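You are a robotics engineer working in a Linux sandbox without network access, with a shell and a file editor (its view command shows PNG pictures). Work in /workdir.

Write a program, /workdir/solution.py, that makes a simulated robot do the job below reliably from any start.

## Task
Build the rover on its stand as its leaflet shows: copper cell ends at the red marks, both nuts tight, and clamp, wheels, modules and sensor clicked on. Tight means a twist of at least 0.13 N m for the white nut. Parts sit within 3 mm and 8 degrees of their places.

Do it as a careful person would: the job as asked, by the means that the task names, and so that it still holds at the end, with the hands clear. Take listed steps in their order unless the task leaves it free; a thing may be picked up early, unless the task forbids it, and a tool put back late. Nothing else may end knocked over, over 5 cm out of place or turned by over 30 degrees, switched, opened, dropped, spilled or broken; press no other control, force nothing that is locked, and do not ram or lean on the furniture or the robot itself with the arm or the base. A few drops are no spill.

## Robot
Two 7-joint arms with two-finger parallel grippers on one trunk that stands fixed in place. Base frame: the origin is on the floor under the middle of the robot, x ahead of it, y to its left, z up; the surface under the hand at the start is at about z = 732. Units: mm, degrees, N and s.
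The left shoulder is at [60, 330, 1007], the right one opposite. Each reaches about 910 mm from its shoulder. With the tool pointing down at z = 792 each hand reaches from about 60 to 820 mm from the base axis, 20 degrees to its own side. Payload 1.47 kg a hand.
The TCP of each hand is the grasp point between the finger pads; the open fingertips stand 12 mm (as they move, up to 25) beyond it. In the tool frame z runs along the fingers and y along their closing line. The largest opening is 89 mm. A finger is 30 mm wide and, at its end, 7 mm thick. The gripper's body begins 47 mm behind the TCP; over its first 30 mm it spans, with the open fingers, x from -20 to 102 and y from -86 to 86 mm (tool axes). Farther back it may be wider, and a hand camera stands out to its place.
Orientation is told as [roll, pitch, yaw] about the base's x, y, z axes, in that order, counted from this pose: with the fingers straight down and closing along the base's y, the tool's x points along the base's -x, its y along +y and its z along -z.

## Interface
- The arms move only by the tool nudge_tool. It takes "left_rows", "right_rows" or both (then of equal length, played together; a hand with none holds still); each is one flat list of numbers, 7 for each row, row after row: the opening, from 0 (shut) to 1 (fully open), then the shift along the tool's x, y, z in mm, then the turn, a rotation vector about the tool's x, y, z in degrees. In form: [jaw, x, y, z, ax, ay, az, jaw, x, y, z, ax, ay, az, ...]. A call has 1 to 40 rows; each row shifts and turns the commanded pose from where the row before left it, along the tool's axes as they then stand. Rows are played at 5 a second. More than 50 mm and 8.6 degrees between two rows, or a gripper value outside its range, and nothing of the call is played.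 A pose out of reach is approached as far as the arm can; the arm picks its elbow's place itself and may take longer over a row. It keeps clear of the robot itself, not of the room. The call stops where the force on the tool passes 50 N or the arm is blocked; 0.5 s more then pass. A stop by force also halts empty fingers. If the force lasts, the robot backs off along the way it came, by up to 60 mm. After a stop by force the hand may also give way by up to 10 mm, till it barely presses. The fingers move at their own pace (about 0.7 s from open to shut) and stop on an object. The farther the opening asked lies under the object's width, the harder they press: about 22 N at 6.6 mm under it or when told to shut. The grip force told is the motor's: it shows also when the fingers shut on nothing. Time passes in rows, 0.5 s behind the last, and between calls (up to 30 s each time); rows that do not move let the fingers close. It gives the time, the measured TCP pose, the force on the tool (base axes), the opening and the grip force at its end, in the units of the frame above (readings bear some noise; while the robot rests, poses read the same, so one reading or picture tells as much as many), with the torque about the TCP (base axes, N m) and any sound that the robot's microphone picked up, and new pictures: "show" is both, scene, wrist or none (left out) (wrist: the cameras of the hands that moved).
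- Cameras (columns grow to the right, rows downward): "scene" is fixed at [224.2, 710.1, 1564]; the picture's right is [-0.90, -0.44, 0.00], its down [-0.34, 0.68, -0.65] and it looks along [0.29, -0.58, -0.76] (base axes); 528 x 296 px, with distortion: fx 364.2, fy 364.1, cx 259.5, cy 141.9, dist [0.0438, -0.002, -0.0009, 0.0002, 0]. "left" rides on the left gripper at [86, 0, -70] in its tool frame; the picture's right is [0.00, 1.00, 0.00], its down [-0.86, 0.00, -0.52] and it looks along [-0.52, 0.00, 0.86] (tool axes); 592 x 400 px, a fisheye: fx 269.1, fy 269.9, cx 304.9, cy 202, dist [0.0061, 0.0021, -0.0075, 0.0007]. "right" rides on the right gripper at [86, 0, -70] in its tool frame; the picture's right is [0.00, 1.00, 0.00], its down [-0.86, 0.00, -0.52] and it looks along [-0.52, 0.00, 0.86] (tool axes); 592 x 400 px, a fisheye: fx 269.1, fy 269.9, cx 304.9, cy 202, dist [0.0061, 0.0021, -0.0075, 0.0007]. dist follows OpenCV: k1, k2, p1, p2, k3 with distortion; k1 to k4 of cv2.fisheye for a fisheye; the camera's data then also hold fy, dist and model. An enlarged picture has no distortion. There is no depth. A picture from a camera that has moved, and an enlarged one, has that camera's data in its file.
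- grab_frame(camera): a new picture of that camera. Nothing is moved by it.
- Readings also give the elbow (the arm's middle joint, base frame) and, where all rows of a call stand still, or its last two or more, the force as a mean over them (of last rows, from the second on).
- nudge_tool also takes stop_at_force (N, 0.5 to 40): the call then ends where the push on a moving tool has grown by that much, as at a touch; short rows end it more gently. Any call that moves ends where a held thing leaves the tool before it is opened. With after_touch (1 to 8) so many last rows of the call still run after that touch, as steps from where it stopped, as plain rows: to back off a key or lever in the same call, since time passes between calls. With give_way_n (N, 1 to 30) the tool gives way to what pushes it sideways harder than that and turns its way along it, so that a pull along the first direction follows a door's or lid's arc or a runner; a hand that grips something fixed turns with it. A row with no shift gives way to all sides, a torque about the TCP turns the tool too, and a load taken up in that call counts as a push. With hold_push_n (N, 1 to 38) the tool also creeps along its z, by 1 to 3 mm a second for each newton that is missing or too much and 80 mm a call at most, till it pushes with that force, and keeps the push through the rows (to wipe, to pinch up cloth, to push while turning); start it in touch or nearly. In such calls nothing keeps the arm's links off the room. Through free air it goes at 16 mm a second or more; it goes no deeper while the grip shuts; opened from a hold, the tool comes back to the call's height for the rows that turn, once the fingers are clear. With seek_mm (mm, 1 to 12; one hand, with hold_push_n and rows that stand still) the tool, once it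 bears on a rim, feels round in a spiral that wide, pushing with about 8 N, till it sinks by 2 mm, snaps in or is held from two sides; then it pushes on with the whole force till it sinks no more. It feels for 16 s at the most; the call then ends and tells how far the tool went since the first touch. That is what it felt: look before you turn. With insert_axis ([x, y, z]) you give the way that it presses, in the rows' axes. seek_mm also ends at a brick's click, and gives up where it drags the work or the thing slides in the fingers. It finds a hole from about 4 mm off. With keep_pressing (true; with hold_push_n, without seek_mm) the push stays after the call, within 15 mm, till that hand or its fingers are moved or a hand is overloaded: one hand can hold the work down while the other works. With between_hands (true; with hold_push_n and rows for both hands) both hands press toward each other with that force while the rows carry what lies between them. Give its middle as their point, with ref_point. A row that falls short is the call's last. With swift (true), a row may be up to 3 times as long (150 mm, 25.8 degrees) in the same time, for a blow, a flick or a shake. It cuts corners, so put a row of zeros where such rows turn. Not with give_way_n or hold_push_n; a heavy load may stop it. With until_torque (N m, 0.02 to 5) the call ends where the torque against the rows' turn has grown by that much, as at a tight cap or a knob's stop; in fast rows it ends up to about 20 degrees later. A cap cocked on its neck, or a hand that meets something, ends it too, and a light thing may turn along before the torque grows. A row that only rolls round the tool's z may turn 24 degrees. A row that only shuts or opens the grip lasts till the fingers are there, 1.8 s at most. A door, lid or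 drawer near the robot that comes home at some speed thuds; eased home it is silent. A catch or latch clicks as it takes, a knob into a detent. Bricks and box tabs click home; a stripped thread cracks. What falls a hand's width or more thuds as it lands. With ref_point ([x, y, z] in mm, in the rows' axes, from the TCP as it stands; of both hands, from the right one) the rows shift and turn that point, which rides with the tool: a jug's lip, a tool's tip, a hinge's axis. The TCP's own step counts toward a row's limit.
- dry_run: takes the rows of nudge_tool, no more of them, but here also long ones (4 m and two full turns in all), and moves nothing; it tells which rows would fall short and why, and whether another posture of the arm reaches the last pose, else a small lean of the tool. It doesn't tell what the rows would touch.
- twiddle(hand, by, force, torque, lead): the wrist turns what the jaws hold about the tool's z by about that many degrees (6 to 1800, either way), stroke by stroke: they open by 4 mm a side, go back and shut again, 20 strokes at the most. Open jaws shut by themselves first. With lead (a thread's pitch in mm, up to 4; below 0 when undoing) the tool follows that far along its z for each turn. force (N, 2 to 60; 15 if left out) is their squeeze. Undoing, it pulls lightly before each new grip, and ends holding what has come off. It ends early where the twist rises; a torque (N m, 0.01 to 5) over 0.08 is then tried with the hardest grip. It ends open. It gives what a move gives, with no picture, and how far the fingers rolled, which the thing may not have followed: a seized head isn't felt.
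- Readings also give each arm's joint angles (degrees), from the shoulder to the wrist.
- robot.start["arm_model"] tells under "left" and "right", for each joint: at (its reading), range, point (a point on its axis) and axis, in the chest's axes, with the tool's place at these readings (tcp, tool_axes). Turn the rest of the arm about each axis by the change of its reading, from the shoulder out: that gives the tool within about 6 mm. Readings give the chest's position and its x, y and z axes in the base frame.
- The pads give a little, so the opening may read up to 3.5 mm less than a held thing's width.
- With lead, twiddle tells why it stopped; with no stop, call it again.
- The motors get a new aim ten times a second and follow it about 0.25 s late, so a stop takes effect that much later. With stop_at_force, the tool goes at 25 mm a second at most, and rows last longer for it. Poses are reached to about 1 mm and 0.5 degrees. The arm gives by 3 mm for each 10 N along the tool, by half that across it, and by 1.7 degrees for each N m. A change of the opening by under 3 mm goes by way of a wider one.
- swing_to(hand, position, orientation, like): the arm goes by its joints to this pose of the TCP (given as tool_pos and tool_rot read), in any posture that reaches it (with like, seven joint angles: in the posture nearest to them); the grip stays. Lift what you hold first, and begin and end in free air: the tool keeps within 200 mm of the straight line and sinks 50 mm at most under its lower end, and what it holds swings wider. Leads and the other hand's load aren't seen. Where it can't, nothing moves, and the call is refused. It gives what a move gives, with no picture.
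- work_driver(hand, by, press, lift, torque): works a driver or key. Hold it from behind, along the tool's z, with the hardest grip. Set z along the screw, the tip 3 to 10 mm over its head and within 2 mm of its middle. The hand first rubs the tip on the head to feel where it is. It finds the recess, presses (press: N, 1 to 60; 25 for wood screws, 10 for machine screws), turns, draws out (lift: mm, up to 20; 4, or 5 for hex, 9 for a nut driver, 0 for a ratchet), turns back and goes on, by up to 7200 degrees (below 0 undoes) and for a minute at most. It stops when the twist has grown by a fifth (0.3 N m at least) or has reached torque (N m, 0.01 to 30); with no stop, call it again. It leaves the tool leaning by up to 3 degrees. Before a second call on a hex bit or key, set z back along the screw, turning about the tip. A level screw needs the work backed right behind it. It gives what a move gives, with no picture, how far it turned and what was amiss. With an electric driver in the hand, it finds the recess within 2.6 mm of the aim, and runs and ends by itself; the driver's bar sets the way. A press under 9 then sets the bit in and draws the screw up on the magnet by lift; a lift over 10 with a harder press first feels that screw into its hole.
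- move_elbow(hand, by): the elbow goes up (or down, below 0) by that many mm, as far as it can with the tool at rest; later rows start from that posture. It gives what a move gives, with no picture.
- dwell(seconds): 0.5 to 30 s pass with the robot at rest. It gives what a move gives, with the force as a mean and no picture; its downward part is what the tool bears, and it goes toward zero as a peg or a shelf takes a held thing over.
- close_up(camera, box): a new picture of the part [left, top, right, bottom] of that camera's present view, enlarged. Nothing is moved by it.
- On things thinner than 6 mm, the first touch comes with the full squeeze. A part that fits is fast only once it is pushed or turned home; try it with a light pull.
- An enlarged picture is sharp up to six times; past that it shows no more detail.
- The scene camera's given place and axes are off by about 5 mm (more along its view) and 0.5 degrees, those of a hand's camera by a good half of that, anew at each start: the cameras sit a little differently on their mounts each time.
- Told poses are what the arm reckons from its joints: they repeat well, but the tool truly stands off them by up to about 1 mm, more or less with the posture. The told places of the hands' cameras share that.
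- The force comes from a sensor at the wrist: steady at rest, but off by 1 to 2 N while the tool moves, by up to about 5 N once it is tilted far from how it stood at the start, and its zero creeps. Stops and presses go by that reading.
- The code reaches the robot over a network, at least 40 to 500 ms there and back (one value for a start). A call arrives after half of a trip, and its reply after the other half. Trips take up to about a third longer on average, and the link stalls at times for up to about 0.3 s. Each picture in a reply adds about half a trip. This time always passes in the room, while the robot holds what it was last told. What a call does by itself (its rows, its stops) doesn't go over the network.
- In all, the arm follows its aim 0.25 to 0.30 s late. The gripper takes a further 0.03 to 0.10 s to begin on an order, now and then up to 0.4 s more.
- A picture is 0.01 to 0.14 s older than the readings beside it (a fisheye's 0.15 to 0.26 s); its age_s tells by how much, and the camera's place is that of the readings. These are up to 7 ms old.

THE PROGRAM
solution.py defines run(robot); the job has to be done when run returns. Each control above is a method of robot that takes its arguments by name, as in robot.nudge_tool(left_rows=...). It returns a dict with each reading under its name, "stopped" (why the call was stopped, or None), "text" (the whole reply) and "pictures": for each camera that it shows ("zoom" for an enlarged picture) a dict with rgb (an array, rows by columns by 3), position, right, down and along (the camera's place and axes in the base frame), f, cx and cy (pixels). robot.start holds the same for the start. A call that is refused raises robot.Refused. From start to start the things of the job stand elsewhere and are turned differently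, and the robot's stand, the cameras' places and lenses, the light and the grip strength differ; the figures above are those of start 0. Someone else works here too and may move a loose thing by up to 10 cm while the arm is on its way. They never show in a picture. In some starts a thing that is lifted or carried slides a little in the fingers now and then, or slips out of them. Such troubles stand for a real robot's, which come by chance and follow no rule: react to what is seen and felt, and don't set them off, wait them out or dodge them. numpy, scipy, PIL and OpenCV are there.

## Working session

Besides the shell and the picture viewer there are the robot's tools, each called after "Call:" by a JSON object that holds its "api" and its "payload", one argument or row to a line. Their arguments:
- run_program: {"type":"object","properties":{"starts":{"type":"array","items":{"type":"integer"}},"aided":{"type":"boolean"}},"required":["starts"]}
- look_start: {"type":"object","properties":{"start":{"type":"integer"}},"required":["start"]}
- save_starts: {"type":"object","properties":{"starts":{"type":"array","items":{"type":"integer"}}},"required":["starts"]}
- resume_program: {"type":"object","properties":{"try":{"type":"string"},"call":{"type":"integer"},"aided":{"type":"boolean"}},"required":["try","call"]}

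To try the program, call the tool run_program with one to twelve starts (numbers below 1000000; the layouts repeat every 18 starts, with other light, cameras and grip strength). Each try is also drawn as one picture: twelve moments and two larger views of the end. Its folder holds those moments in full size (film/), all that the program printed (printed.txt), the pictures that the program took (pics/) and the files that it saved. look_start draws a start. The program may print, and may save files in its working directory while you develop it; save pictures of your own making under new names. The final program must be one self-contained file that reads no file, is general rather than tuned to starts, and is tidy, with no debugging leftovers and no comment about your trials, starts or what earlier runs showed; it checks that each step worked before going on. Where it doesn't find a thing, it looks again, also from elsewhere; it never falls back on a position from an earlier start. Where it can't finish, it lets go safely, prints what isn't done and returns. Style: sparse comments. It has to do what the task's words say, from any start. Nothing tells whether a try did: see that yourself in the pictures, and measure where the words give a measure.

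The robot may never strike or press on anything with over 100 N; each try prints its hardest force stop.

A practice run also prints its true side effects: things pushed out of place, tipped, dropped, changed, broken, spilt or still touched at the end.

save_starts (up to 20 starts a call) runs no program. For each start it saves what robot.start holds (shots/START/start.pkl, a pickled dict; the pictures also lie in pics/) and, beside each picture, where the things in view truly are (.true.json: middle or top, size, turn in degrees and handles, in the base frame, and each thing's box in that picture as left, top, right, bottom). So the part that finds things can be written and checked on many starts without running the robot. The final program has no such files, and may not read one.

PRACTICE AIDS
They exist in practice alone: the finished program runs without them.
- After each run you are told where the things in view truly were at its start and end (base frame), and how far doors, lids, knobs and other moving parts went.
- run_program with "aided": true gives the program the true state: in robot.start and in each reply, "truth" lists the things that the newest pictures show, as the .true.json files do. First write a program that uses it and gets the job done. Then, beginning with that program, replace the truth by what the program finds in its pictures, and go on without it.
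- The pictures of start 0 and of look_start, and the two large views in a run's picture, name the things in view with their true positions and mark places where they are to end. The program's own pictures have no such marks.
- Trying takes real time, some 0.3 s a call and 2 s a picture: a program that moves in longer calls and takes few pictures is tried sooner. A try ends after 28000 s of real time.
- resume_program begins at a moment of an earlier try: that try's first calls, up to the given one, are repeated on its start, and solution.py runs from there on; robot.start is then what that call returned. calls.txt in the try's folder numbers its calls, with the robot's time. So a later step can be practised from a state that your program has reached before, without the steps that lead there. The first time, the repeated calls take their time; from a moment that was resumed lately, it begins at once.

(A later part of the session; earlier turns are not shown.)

```bash
cd /workdir; ls; wc -l src/*.py; cat src/a_geom.py src/b_view.py
```

```text
__pycache__
dev
pics
runs
shots
solution.py
src
start0
  219 src/a_geom.py
   99 src/b_view.py
   89 src/c_edge.py
   47 src/c_match.py
  163 src/d_parts.py
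   60 src/e_arm.py
  156 src/f_hand.py
   82 src/g_room.py
  125 src/h_eyes.py
  182 src/i_bench.py
  141 src/j_plan.py
 1363 total
"""Builds the rover kit on its stand. Parts are found by fitting solid models to hand-camera pictures."""
import itertools
from functools import lru_cache, reduce

import cv2
import numpy as np
from scipy import ndimage
from scipy.optimize import least_squares
from scipy.spatial import ConvexHull
from scipy.spatial.transform import Rotation

# ---------------------------------------------------------------- geometry (mm, degrees)

X, Y, Z = np.eye(3)
DOWN = np.diag([-1.0, 1.0, -1.0])


def unit(v):
    return v / np.maximum(np.linalg.norm(v, axis=-1, keepdims=True), 1e-9)


def turn(vector):
    return Rotation.from_rotvec(vector, degrees=True).as_matrix()


def turn_of(matrix):
    return Rotation.from_matrix(matrix).as_rotvec(degrees=True)


def frame(position=(0, 0, 0), axes=None):
    T = np.eye(4)
    T[:3, 3] = position
    if axes is not None:
        T[:3, :3] = axes
    return T


def inverse(T):
    return frame(-T[:3, :3].T @ T[:3, 3], T[:3, :3].T)


def apply(T, points):
    return np.asarray(points, float) @ T[:3, :3].T + T[:3, 3]


def shifted(T, by):
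    return frame(T[:3, 3] + by, T[:3, :3])


def turned(T, vector, about=None):
    about = T[:3, 3] if about is None else about
    R = turn(vector)
    return frame(about + R @ (T[:3, 3] - about), R @ T[:3, :3])


def moved(T, twist):
    return turned(shifted(T, twist[:3]), twist[3:])


def twist_between(A, B):
    return np.r_[B[:3, 3] - A[:3, 3], turn_of(B[:3, :3] @ A[:3, :3].T)]


def apart(A, B):
    return np.linalg.norm(A[:3, 3] - B[:3, 3]), np.linalg.norm(turn_of(A[:3, :3].T @ B[:3, :3]))


def heading(v):
    return np.degrees(np.arctan2(v[1], v[0]))


def hand_axes(yaw, lean=0.0):
    """Fingers down at lean 0; a positive lean raises the camera's side."""
    return turn(Z * yaw) @ turn(Y * lean) @ DOWN


def split_yaw(tool):
    """A tool's orientation as a yaw after a tilt."""
    _, _, z, w = Rotation.from_matrix(tool[:3, :3] @ DOWN).as_quat()
    yaw = 2 * np.degrees(np.arctan2(z, w))
    return yaw, turn_of(turn(-Z * yaw) @ tool[:3, :3] @ DOWN)


def angle(u, v):
    return np.degrees(np.arccos(np.clip(u @ v, -1, 1)))


def onto(u, v):
    """The smallest turn that takes one direction to another."""
    axis = np.cross(u, v)
    if np.linalg.norm(axis) < 1e-6:
        axis = np.cross(u, np.eye(3)[np.argmin(np.abs(u))])
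    return turn(unit(axis) * angle(u, v))


def surface(boxes, spacing):
    points = []
    for lo, hi in boxes:
        grid = np.stack(np.meshgrid(*[np.linspace(a, b, int((b - a) / spacing + 0.8) + 1) for a, b in zip(lo, hi)]), -1).reshape(-1, 3)
        points.append(grid[((grid == lo) | (grid == hi)).any(1)])
    return np.vstack(points)


class Shape:
    """Boxes and cylinders, with marks that only show as edges."""

    def __init__(self):
        self.boxes, self.rods, self.lines, self.rings, self.fillets = [], [], [], [], []

    def box(self, x, y, z, tint, edges=True, fillet=0.0):
        lo, hi = np.sort(np.array([x, y, z], float), axis=1).T
        self.boxes.append((lo + 0.3 * fillet, hi - 0.3 * fillet, tint))
        lo, hi = lo + fillet, hi - fillet
        for k in range(3 * edges):
            for a, b in itertools.product((lo, hi), repeat=2):
                p, q = lo.copy(), hi.copy()
                p[k - 1] = q[k - 1] = a[k - 1]
                p[k - 2] = q[k - 2] = b[k - 2]
                if fillet:
                    self.fillets.append((k, (p + q) / 2, fillet, (q - p)[k] / 2, tint))
                else:
                    self.lines.append((p, q))
        return self

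    def rod(self, axis, centre, radius, length, tint):
        centre = np.array(centre, float)
        self.rods.append((axis, centre, radius, length / 2, tint))
        for side in (-0.5, 0.5):
            self.ring(axis, centre + np.eye(3)[axis] * side * length, radius)
        return self

    def ring(self, axis, centre, radius):
        self.rings.append((axis, np.array(centre, float), radius))
        return self

    def outline(self, x, y, z):
        corners = np.array([(x[0], y[0], z), (x[1], y[0], z), (x[1], y[1], z), (x[0], y[1], z)], float)
        self.lines += [(corners[k - 1], corners[k]) for k in range(4)]
        return self

    def pocket(self, x, y, inner, wall, floor, top, bevel, tint):
        def span(grow):
            return (x - inner[0] / 2 - grow, x + inner[0] / 2 + grow), (y - inner[1] / 2 - grow, y + inner[1] / 2 + grow)

        (ox, oy), (ix, iy) = span(wall), span(bevel)
        for k in (0, 1):
            self.box((ox[k], ix[k]), oy, (floor, top), tint, False).box(ox, (oy[k], iy[k]), (floor, top), tint, False)
        self.lines += [(np.array([a, b, floor]), np.array([a, b, top])) for a in ox for b in oy]
        return self.outline(ox, oy, floor).outline(ox, oy, top).outline(ix, iy, top)

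    def bounds(self):
        half = [np.where(np.arange(3) == axis, h, r) for axis, _, r, h, _ in self.rods]
        return ([(lo, hi) for lo, hi, _ in self.boxes]
                + [(rod[1] - h, rod[1] + h) for rod, h in zip(self.rods, half)])

    def extent(self):
        lo, hi = zip(*self.bounds())
        return np.min(lo, 0), np.max(hi, 0)

    def edge_points(self, eye, step):
        lines = list(self.lines)
        for axis, centre, radius, half, _ in self.rods + self.fillets:
            along = np.eye(3)[axis]
            out = (eye - centre) * (1 - along)
            cos = min(radius / max(np.linalg.norm(out), 1e-6), 1.0)
            for side in (-1, 1):
                p = centre + radius * (unit(out) * cos + side * np.cross(along, unit(out)) * np.sqrt(1 - cos ** 2))
                lines.append((p - half * along, p + half * along))
        points, tangents = [], []
        for p, q in lines:
            n = int(np.linalg.norm(q - p) / step + 0.37)
            points.append(p + (np.arange(n)[:, None] + 0.5) / max(n, 1) * (q - p))
            tangents.append(np.tile(unit(q - p), (n, 1)))
        for axis, centre, radius in self.rings:
            a = np.linspace(0, 2 * np.pi, max(16, int(6.3 * radius / step + 0.37)), endpoint=False)[:, None]
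            u, v = np.eye(3)[axis - 2], np.eye(3)[axis - 1]
            points.append(centre + radius * (np.cos(a) * u + np.sin(a) * v))
            tangents.append(np.cos(a) * v - np.sin(a) * u)
        return np.vstack(points), np.vstack(tangents)

    def corners(self):
        """Points that span the shape's hull."""
        points = [np.array(list(itertools.product(*zip(lo, hi)))) for lo, hi, _ in self.boxes]
        a = np.radians(np.arange(0, 360, 15))[:, None]
        for axis, centre, radius, half, _ in self.rods:
            rim = centre + radius * (np.cos(a) * np.eye(3)[axis - 2] + np.sin(a) * np.eye(3)[axis - 1])
            points += [rim + side * half * np.eye(3)[axis] for side in (-1, 1)]
        return np.vstack(points)

    def cast(self, eye, points, grow=0.0):
        """Where the lines from eye to points first meet the shape (1 = at the point), and its tint there."""
        o = np.broadcast_to(eye, points.shape).T.astype(np.float32, order="C")
        d = (points - eye).T.astype(np.float32, order="C")
        d[np.abs(d) < 1e-6] = 1e-6
        first, tints = np.full(len(points), np.inf, np.float32), np.full(len(points), -1)

        def slab(k, lo, hi):
            a, b = (float(lo - grow) - o[k]) / d[k], (float(hi + grow) - o[k]) / d[k]
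            return np.minimum(a, b), np.maximum(a, b)

        def meet(tint, *spans):
            enter, leave = (reduce(pick, ends) for pick, ends in zip((np.maximum, np.minimum), zip(*spans)))
            hit = (enter < leave) & (enter > 0) & (enter < first)
            first[hit], tints[hit] = enter[hit], tint

        for lo, hi, tint in self.boxes:
            meet(tint, *(slab(k, lo[k], hi[k]) for k in range(3)))
        for k, centre, radius, half, tint in self.rods:
            u, v = o[k - 1] - float(centre[k - 1]), o[k - 2] - float(centre[k - 2])
            square = d[k - 1] ** 2 + d[k - 2] ** 2
            mid = -(d[k - 1] * u + d[k - 2] * v) / square
            miss = (d[k - 1] * v - d[k - 2] * u) ** 2 / square
            reach = np.sqrt(np.maximum((radius + grow) ** 2 - miss, 0) / square)
            meet(tint, (mid - reach, mid + reach), slab(k, centre[k] - half, centre[k] + half))
        return first, tints


def both(half):
    return -half, half


# ---------------------------------------------------------------- pictures

MAT, TABLE, DARK, WHITE, STEEL, ORANGE, COPPER, RED, YELLOW, GREEN, TEAL, BLUE, PURPLE = range(13)
HUES = {ORANGE: (15, 8, 0.45), COPPER: (25, 9, 0.55), RED: (0, 11, 0.3), YELLOW: (50, 10, 0.38),
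        GREEN: (128, 26, 0.13), TEAL: (178, 18, 0.25), BLUE: (228, 14, 0.2), PURPLE: (259, 14, 0.2)}
MAT_COLOUR = np.float32([1.09, 1.01, 0.89])


def ramp(x, low, high):
    return np.clip((x - low) / (high - low), 0, 1)


def chroma(colours):
    r, g, b = np.moveaxis(colours, -1, 0)
    light = (r + g + b) / 3
    return light, (r - (g + b) / 2) / (light + 0.1), 0.866 * (g - b) / (light + 0.1)


def classify(colours):
    """How well colours match each tint, from 0 to 1; white is neutral and the mat's lightness is 1."""
    light, a, b = chroma(colours)
    depth, hue = np.hypot(a, b), np.degrees(np.arctan2(b, a))
    out = np.zeros((13,) + light.shape, np.float32)
    for tint, (middle, spread, least) in HUES.items():
        out[tint] = ramp(depth, 0.6 * least, 1.2 * least) * ramp(np.abs((hue - middle + 180) % 360 - 180), 1.8 * spread, 0.7 * spread)
    warm, aside, lit = 0.79 * a + 0.61 * b, np.abs(0.79 * b - 0.61 * a), ramp(light, 0.35, 0.55)
    out[MAT] = lit * ramp(np.hypot(warm - 0.155, aside), 0.07, 0.035)
    out[TABLE] = lit * ramp(warm, 0.07, 0.11) * ramp(warm, 0.45, 0.35) * ramp(aside - 0.15 * warm, 0.06, 0.03)
    out[DARK] = ramp(light - 0.25 * ramp(depth, 0.1, 0.04), 0.55, 0.35) * ramp(depth, 0.5, 0.3)
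    out[WHITE] = ramp(light, 0.6, 1.05) * ramp(depth, 0.12, 0.06)
    out[STEEL] = ramp(depth, 0.4, 0.25) * (1 - 0.7 * out[MAT])
    return out


def even_out(rgb, balance):
    """The picture with its colour cast removed and the mat brought to lightness 1 all over."""
    image = rgb.astype(np.float32) / balance
    small = cv2.resize(image, None, fx=0.125, fy=0.125, interpolation=cv2.INTER_AREA)
    level = max(np.percentile(small.mean(2), 70), 10.0)
    weight = classify(small / level)[MAT] ** 2
    if weight.mean() > 0.05:
        level = (weight * small.mean(2)).sum() / weight.sum()
    local = (cv2.GaussianBlur(weight * small.mean(2), (0, 0), 6) + 0.02 * level) / (cv2.GaussianBlur(weight, (0, 0), 6) + 0.02)
    return image / cv2.resize(np.float32(local), image.shape[1::-1])[..., None]


def project(lens, camera, points):
    x, y, z = np.moveaxis((points - camera[:3, 3]) @ camera[:3, :3], -1, 0)
    if lens.get("model") == "fisheye":
        r = np.maximum(np.hypot(x, y), 1e-9)
        t = np.arctan2(r, z)
        scale = t * np.polyval([*lens["dist"][::-1], 1], t * t) / r
    else:
        scale = 1 / np.maximum(z, 1e-3)
    return np.stack([lens["cx"] + lens["f"] * x * scale, lens["cy"] + lens.get("fy", lens["f"]) * y * scale], -1)


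class View:
    """A picture with its camera's pose (columns: right, down, along) and the things in the hand that cover part of it."""

    def __init__(self, picture, camera, balance, covers=()):
        self.lens = {k: v for k, v in picture.items() if k != "rgb"}
        self.image = even_out(picture["rgb"], balance)
        self.camera, self.covers = camera, list(covers)

    @property
    def eye(self):
        return self.camera[:3, 3]

    def project(self, points):
        return project(self.lens, self.camera, points)

    def shows(self, points, margin=6):
        u, v = np.moveaxis(self.project(points), -1, 0)
        rows, columns = self.image.shape[:2]
        inside = (u > margin) & (v > margin) & (u < columns - margin) & (v < rows - margin)
        return inside & (unit(points - self.eye) @ self.camera[:3, 2] > 0.52)

    def hides(self, points, others=()):
        hidden = np.zeros(len(points), bool)
        for shapes, grow in ((self.covers, 0.8), (others, -0.05)):
            for shape, pose in shapes:
                back = inverse(pose)
                hidden |= shape.cast(apply(back, self.eye), apply(back, points), grow)[0] < 1
        return hidden

    def pixel_size(self, points):
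        return np.median(np.linalg.norm(points - self.eye, axis=-1)) / self.lens["f"]

    def sample(self, points):
        uv = self.project(points).astype(np.float32)
        return cv2.remap(self.image, uv[..., 0], uv[..., 1], cv2.INTER_LINEAR, borderMode=cv2.BORDER_REPLICATE)


def told_camera(picture):
    axes = Rotation.from_matrix(np.column_stack([picture[k] for k in ("right", "down", "along")])).as_matrix()
    return frame(picture["position"], axes)
```

```bash
cd /workdir; cat src/c_edge.py src/c_match.py src/d_parts.py
```

```text
def visible_edges(shape, pose, view, step, others=()):
    """Edge points of a shape that a view shows, with their directions and the normals of their sight planes."""
    eye = apply(inverse(pose), view.eye)
    local, tangents = shape.edge_points(eye, step)
    points, tangents = apply(pose, local), tangents @ pose[:3, :3].T
    normals = np.cross(tangents, unit(points - view.eye))
    keep = view.shows(points) & (np.linalg.norm(normals, axis=1) > 0.3)
    keep[keep] = shape.cast(eye, local[keep], -0.04)[0] > 1
    keep[keep] = ~view.hides(points[keep], others)
    return points[keep], tangents[keep], unit(normals[keep])


def edge_profiles(view, points, tangents, normals, width):
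    pixel = view.pixel_size(points)
    step = max(0.6 * pixel, width / 30)
    offsets = np.arange(-int(width / step) - 3, int(width / step) + 4) * step
    colours = np.mean([view.sample((points + tangents * s * pixel)[:, None] + offsets[:, None] * normals[:, None])
                       for s in (-3, -1.5, 0, 1.5, 3)], axis=0)
    slope = ndimage.gaussian_filter1d(colours, 1.1, axis=1, order=1, mode="nearest")
    return offsets, np.linalg.norm(slope, axis=2) / (colours.mean(2) + 0.25)


def nearest_edges(offsets, strength, spread):
    """For each profile the offset of its likeliest edge, and how far to trust it."""
    a, b, c = strength[:, :-2], strength[:, 1:-1], strength[:, 2:]
    at = offsets[1:-1] + (offsets[1] - offsets[0]) * np.clip((a - c) / np.minimum(2 * (a - 2 * b + c), -1e-9), -0.5, 0.5)
    trust = np.where((b > a) & (b >= c), b ** 2 / (b ** 2 + 0.05 ** 2), 0) * np.exp(-0.5 * (at / spread) ** 2)
    best = (np.arange(len(b)), (trust * b ** 0.3).argmax(1))
    return at[best], trust[best]


def freedoms(axes=np.eye(3), **spread):
    """Twists of one standard deviation along (x, y, z) and about (a, b, c) some axes, in the order given."""
    twists = np.kron(np.eye(2), axes.T)
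    return np.array([twists["xyzabc".index(name)] * size for name, size in spread.items()])


def edge_motion(points, normals, pose, freedom):
    return np.hstack([normals, np.radians(np.cross(points - pose[:3, 3], normals))]) @ freedom.T


def search_edges(shape, pose, views, freedom, others):
    """The best match on a grid over the first three freedoms."""
    step = np.linalg.norm(np.ptp(shape.extent(), axis=0)) / 40
    seen = [(view, *visible_edges(shape, pose, view, step, others)) for view in views]
    seen = [(view, p, t, n, edge_motion(p, n, pose, freedom[:3])) for view, p, t, n in seen if len(p) > 5]
    if not seen:
        return np.zeros(3)
    reach = 2.5 * np.percentile(np.abs(np.vstack([s[4] for s in seen])), 85, axis=0)
    pitch = max(0.25, reach.prod() ** (1 / 3) / 11)
    grid = np.stack(np.meshgrid(*[np.linspace(-2.5, 2.5, 2 * int(r / pitch + 0.7) + 1) * (r > 0.3 * pitch) for r in reach]), -1).reshape(-1, 3)
    score, count = np.zeros(len(grid)), 0
    for view, points, tangents, normals, motion in seen:
        offsets, strength = edge_profiles(view, points, tangents, normals, 1.5 * reach.max() + 1)
        spacing = offsets[1] - offsets[0]
        table = ndimage.gaussian_filter1d(strength ** 2 / (strength ** 2 + 0.06 ** 2), 0.4 * pitch / spacing, axis=1)
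        table[:, [0, -1]] = np.median(table)
        index = np.clip(np.float32(grid) @ np.float32(motion.T / spacing) + np.float32(len(offsets) / 2), 0, len(offsets) - 1)
        score += np.float32(table).ravel()[index.astype(np.int32) + np.arange(len(points), dtype=np.int32) * len(offsets)].sum(1)
        count += len(points)
    return grid[np.argmax(score / count - 0.004 * (grid ** 2).sum(1))]


class Fit:
    """A shape's pose matched to the edges in some views; quality is the share of its edges that were found."""

    def __init__(self, shape, pose, views, freedom, others=(), search=True):
        u, step = np.zeros(len(freedom)), np.linalg.norm(np.ptp(shape.extent(), axis=0)) / 70
        if search:
            u[:3] = search_edges(shape, pose, views, freedom, others)
        self.quality, self.information = 0.0, np.zeros((6, 6))
        for spread in (0.9, 0.6, 0.45, 0.3, 0.25):
            self.pose = moved(pose, u @ freedom)
            rows = []
            for view in views:
                points, tangents, normals = visible_edges(shape, self.pose, view, step, others)
                if len(points) > 5:
                    width = max(spread, 0.8 * view.pixel_size(points))
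                    gap, trust = nearest_edges(*edge_profiles(view, points, tangents, normals, 2.5 * width), width)
                    rows.append(np.column_stack([edge_motion(points, normals, self.pose, np.eye(6)), gap, trust, trust / width ** 2]))
            if not rows:
                return
            rows = np.vstack(rows)
            J, gap, weight = rows[:, :6], rows[:, 6], rows[:, 8] / 4
            self.quality, self.information = rows[:, 7].mean(), J.T @ (J * weight[:, None])
            u += np.linalg.solve(freedom @ self.information @ freedom.T + np.eye(len(u)), freedom @ J.T @ (weight * gap) - u)
        self.pose = moved(pose, u @ freedom)


class Plan:
    """Tints on a level grid, blended from the views that see it steeply but without the lamp's glare."""

    def __init__(self, views, centre, half, step, others=()):
        xs, ys = (np.arange(-int(h / step), int(h / step) + 1) * step for h in np.broadcast_to(half, 2))
        self.points = np.stack(np.broadcast_arrays(xs[:, None], ys, 0.0), -1) + centre
        self.step, self.eye = step, views[0].eye if len(views) == 1 else None
        self.tints, total = 0, 0
        for view in views:
            seen = view.shows(self.points)
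            seen[seen] = ~view.hides(self.points[seen], others)
            distance = np.linalg.norm(view.eye - self.points, axis=-1)
            steep = (view.eye[2] - centre[2]) / distance
            weight = np.float32(seen * (300 / distance) ** 2 * steep ** 8 * (1 - 0.85 * steep ** 60))
            self.tints, total = self.tints + weight * classify(view.sample(self.points)), total + weight
        self.seen = total > 0
        self.tints = np.where(self.seen, self.tints / np.maximum(total, 1e-12), 0.3).astype(np.float32)

    def match(self, shape, poses):
        """For each grid point the best score of the shape shifted there from the grid's middle, and which pose gave it."""
        middle = self.points[len(self.points) // 2, self.points.shape[1] // 2]
        tints = sorted({solid[-1] for solid in shape.boxes + shape.rods})
        layers = [self.tints[t] for t in tints] + [(1 - self.tints[[t for t in tints if t != STEEL]].max(0)) * (0.6 + 0.4 * self.tints[TABLE])]
        rim, scores = int(round(4 / self.step)), []
        for pose in poses:
            corners = apply(pose, shape.corners())
            if self.eye is not None:
                corners = self.eye + (corners - self.eye) * (middle[2] - self.eye[2]) / (corners[:, 2:] - self.eye[2])
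            xs, ys = (np.arange(-n, n + 1) * self.step for n in (np.abs(corners - middle).max(0)[:2] / self.step).astype(int) + rim + 1)
            grid = (np.stack(np.broadcast_arrays(xs[:, None], ys, 0.0), -1) + middle).reshape(-1, 3)
            back = inverse(pose)
            drawn = shape.cast(apply(back, grid + 300 * Z if self.eye is None else self.eye), apply(back, grid))[1].reshape(len(xs), -1)
            masks = [drawn == t for t in tints] + [ndimage.binary_dilation(drawn >= 0, iterations=rim) & (drawn < 0)]
            shares = np.array([np.sqrt(m.sum()) * (0.5 if t == STEEL else 1) for m, t in zip(masks, tints)])
            shares = np.r_[0.65 * shares / shares.sum(), 0.35]
            scores.append(np.exp(sum(share * np.log(0.03 + np.maximum(cv2.filter2D(layer, -1, np.float32(mask / mask.sum()), borderType=cv2.BORDER_CONSTANT), 0))
                                     for share, layer, mask in zip(shares, layers, masks) if share > 0)))
        return np.max(scores, 0), np.argmax(scores, 0)

    def erase(self, shape, pose):
        """Takes a known thing out, so that nothing else is found in it."""
        points, back = self.points.reshape(-1, 3), inverse(pose)
        near = np.linalg.norm(points - pose[:3, 3], axis=1) < 130
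        near[near] = shape.cast(apply(back, points[near] + 300 * Z), apply(back, points[near]), 2.0)[1] >= 0
        self.tints[:, near.reshape(self.seen.shape)] = 0


# ---------------------------------------------------------------- the kit

TABLE_HEIGHT, STAND = 732.0, 26.0
STUDS = (-27.0, 76.0)
SOCKETS = (-29.2, 3.3, 67.6)
SLOTS = (-26.25, -8.75, 8.75, 26.25)


def chassis_shape():
    """Origin in the middle of the plate's top, x to the front."""
    shape = Shape().box(both(89.7), both(44.7), (-4, 0), ORANGE)
    for side in (-1, 1):
        shape.pocket(-51, side * 33, (64.7, 18.7), 2.5, 0, 6, 1, ORANGE)
    shape.pocket(25, 0, (75, 59), 2.5, 0, 4, 1, ORANGE)
    shape.box((-57.9, -44.1), both(7.75), (0, 22), ORANGE).box((-54, -48), both(3), (22, 30.5), ORANGE)
    for x in STUDS:
        shape.box((x - 3.9, x + 3.9), both(14.8), (0, 24), ORANGE).rod(2, (x, 0, 29.2), 2.5, 10.4, STEEL)
    return shape


def motor_shape():
    shape = Shape().box((-32, 8.2), both(11.05), (0, 18), YELLOW, fillet=1.8)
    shape.rod(0, (18.4, 0, 9), 9, 21.4, STEEL).rod(0, (30.55, 0, 9), 8.45, 2.9, DARK)
    return shape.rod(2, (-20, 0, 20.5), 5, 6, WHITE).rod(2, (-20, 0, 28.3), 3, 9.6, WHITE)


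def wheel_shape():
    return Shape().rod(2, (0, 0, 8), 27.93, 16, DARK).rod(2, (0, 0, 8), 19.93, 16.02, WHITE)


def clamp_shape():
    return Shape().box(both(7.9), both(41.9), (0.15, 8.85), DARK).outline(both(3.2), both(3.2), 8.85)


def holder_shape():
    shape = Shape().box(both(35.4), both(26), (0, 2.7), DARK, edges=False)
    for side in (-1, 1):
        shape.box(both(36.85), (side * 25.9, side * 28.87), (0.1, 14.3), DARK)
    for x in np.arange(-2, 3) * 17.5:
        shape.box((x - 0.45, x + 0.45), both(25.9), (2.7 * (abs(x) < 30), 11), DARK)
    return shape


def cell_shape():
    return Shape().rod(1, (0, -8.1, 0), 7.08, 33.7, TEAL).rod(1, (0, 16.2, 0), 7.08, 14.9, COPPER).rod(1, (0, 24.3, 0), 2.5, 1.3, STEEL)


def deck_shape():
    shape = Shape().box(both(76.93), both(27.92), (0, 3), PURPLE)
    for x in STUDS:
        shape.ring(2, (x - 37, 0, 3), 2.95)
    for x in SOCKETS:
        shape.pocket(x, 0, (9.15, 26.55), 2.5, 3, 10.5, 1.05, DARK)
    return shape


def nut_shape():
    return Shape().rod(2, (0, 0, 8.95), 10.5, 10.1, WHITE).rod(2, (0, 0, 2), 6.3, 4, WHITE).ring(2, (0, 0, 14), 2.75)


def plug():
    return Shape().box(both(4.4), both(13), (0, 6.3), DARK)


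def module_shape(tint, top, height):
    return plug().box(both(9.4), both(17.9), (6.2, 9.4), tint).box(both(top[0]), both(top[1]), (9.4, height), DARK)


def sensor_shape():
    shape = plug().box((-5.3, -2.6), both(21.9), (6.2, 28), BLUE)
    return shape.rod(0, (1.85, -12.5, 17.85), 8, 8.9, STEEL).rod(0, (1.85, 12.5, 17.85), 8, 8.9, STEEL)


class Kind:
    """A sort of part. pinches are ways to hold it: closing axis, width, middle and half size of the faces that the pads meet."""

    def __init__(self, name, shape, count, pinches, spin=None, twins=1, rest=0.0):
        self.name, self.shape, self.count, self.spin, self.rest = name, shape, count, spin, rest
        self.pinches = [(axis, width, np.array(middle, float), np.array(half, float)) for axis, width, middle, half in pinches]
        self.corners = shape.corners()
        self.middle = np.mean(shape.extent(), axis=0)
        self.radius = np.linalg.norm(self.corners - self.middle, axis=1).max()
        self.points = surface(shape.bounds(), 6.0)
        axis, twins = (Z, twins) if spin is None else (spin, 24)
        self.twins = [frame(axes=turn(axis * 360 * k / twins)) for k in range(twins)]

    def resting(self, axes, spot):
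        """The pose with these axes that has the part's middle over a spot and its lowest point on it."""
        position = spot - axes @ self.middle
        position[2] = spot[2] - (self.corners @ axes[2]).min()
        return frame(position, axes)

    def upright(self, pose):
        """The same pose, spun about the part's own axis to a standard angle if it is round."""
        if self.spin is None or abs(pose[2, :3] @ self.spin) > 0.7:
            return pose
        mark, up = np.roll(self.spin, 1), pose[2, :3]
        return pose @ frame(axes=turn(self.spin * np.degrees(np.arctan2(up @ np.cross(self.spin, mark), up @ mark))))


CHASSIS = chassis_shape()
MODULE_PINCHES = [(Y, 36, (0, 0, 8), (9, 0, 1.5)), (X, 19, (0, 0, 8), (0, 15, 1.5))]
DECK = Kind("deck", deck_shape(), 1, [(X, 14.1, (3.3, 0, 8), (0, 15, 2.7)), (Y, 56, (3, 0, 1.5), (15, 0, 1.5))], rest=8)
WHEEL = Kind("wheel", wheel_shape(), 2, [(Y, 55.9, (0, 0, 8), (2, 0, 8))], spin=Z)
MOTOR = Kind("motor", motor_shape(), 2, [(X, 64, (0, 0, 9), (0, 7, 7)), (Y, 22, (-4, 0, 9), (10, 0, 8)), (Z, 18, (4, 0, 9), (8, 9, 0))])
HOLDER = Kind("holder", holder_shape(), 1, [(Y, 58, (0, 0, 7), (15, 0, 7)), (X, 73, (0, 0, 6), (0, 15, 5))], twins=2)
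CELL = Kind("cell", cell_shape(), 4, [(Y, 50, (0, 0, 0), (5, 0, 5))], spin=Y, rest=3)
DRIVER = Kind("driver", module_shape(RED, (6.93, 7.95), 20.3), 1, MODULE_PINCHES, twins=2)
CONTROLLER = Kind("controller", module_shape(GREEN, (4.9, 14.9), 13.95), 1, MODULE_PINCHES, twins=2)
NUT = Kind("nut", nut_shape(), 2, [(Y, 21, (0, 0, 9), (2, 0, 5))], spin=Z)
SENSOR = Kind("sensor", sensor_shape(), 1, [(Y, 44, (-4, 0, 17), (1.5, 0, 10)), (X, 11.7, (0.5, 0, 18), (0, 15, 7))])
CLAMP = Kind("clamp", clamp_shape(), 1, [(X, 16, (0, 0, 4.5), (0, 15, 4.5)), (Y, 84, (0, 0, 4.5), (8, 0, 4.5))], twins=2)
KINDS = [DECK, WHEEL, MOTOR, HOLDER, CELL, DRIVER, CONTROLLER, NUT, SENSOR, CLAMP]


class Part:
    """pose is in the base frame while the part is loose; fitted is its pose on the chassis once it is in place."""

    def __init__(self, kind, pose):
        self.kind, self.pose, self.fitted = kind, pose, None

    @property
    def middle(self):
        return apply(self.pose, self.kind.middle)


class Job:
    """A part's seat on the chassis or on an earlier part, and the grips that can bring it there.

    grips: fingertip place and camera heading in the base's frame, width, leans and a handicap.
    way: the direction in which the part goes on; depth: how far it travels from first touch to its seat."""

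    def __init__(self, name, kind, seat, grips, depth, base=None, way=-Z, clicks=False, drop=0.0):
        self.name, self.kind, self.seat, self.depth, self.base = name, kind, seat, depth, base
        self.way, self.clicks, self.drop, self.part = way, clicks, drop, None
        self.grips = []
        for tip, yaw, width, leans, handicap in grips:
            for side, lean in itertools.product((0, 180), leans):
                axes = hand_axes(yaw + side, lean)
                tool = frame(np.array(tip) + Z * 15 * np.sin(np.radians(abs(lean))) - axes[:, 2] * tip_depth(width), axes)
                self.grips.append((inverse(seat) @ tool, width, handicap + abs(lean) / 20))


def leaflet():
    jobs, level, leaning = [], (0,), (0, -12, 12)
    for side, name in ((1, "left"), (-1, "right")):
        seat = frame((-51, side * 24, 11), turn(X * -90 * side))
        jobs.append(Job(name + " motor", MOTOR, seat, [((-48, side * 33, 9), 0, 18, leaning, 0), ((-51, side * 33, 8.5), 90, 64, level, 1)], 6))
    jobs.append(Job("clamp", CLAMP, frame((-51, 0, 22)), [((-51, 12, 24), 90, 16, level, 0)], 9, clicks=True))
    for side, name in ((1, "left"), (-1, "right")):
        seat = frame((-71, side * 47.5, 11), turn(X * -90 * side))
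        jobs.append(Job(name + " wheel", WHEEL, seat, [((-71, side * 62, 4), 90, 55.9, level, 0)], 10, way=-side * Y, clicks=True))
    holder = Job("holder", HOLDER, frame((25, 0, 0)), [((25, 0, 6.5), 0, 58, leaning, 0)], 4)
    cells = [Job(f"cell {k + 1}", CELL, frame((x, 0, 10), turn(Z * 180 * k)), [((x, 0, 11.5), 0, 50, level, 0)], 11.5, holder, drop=5)
             for k, x in enumerate(SLOTS)]
    deck = Job("deck", DECK, frame((37, 0, 24)), [((40.3, 0, 28.3), 90, 14.1, leaning, 0), ((40, 0, 22), 0, 56, leaning, 1)], 11)
    nuts = [Job(name + " nut", NUT, frame((x, 0, 27)), [((x, 0, 35.7), yaw, 21, level, 0) for yaw in (0, 90)], 8)
            for name, x in zip(("rear", "front"), STUDS)]
    modules = [Job(kind.name, kind, frame((x, 0, 4.2)), [((x + dx, 0, z), 0, width, leaning, 0)], 6.5, deck, clicks=True)
               for kind, x, dx, z, width in zip((DRIVER, CONTROLLER, SENSOR), SOCKETS, (0, 0, -1), (7.7, 7.7, 14), (36, 36, 44))]
    return jobs + [holder, *cells, deck, *nuts, *modules]
```

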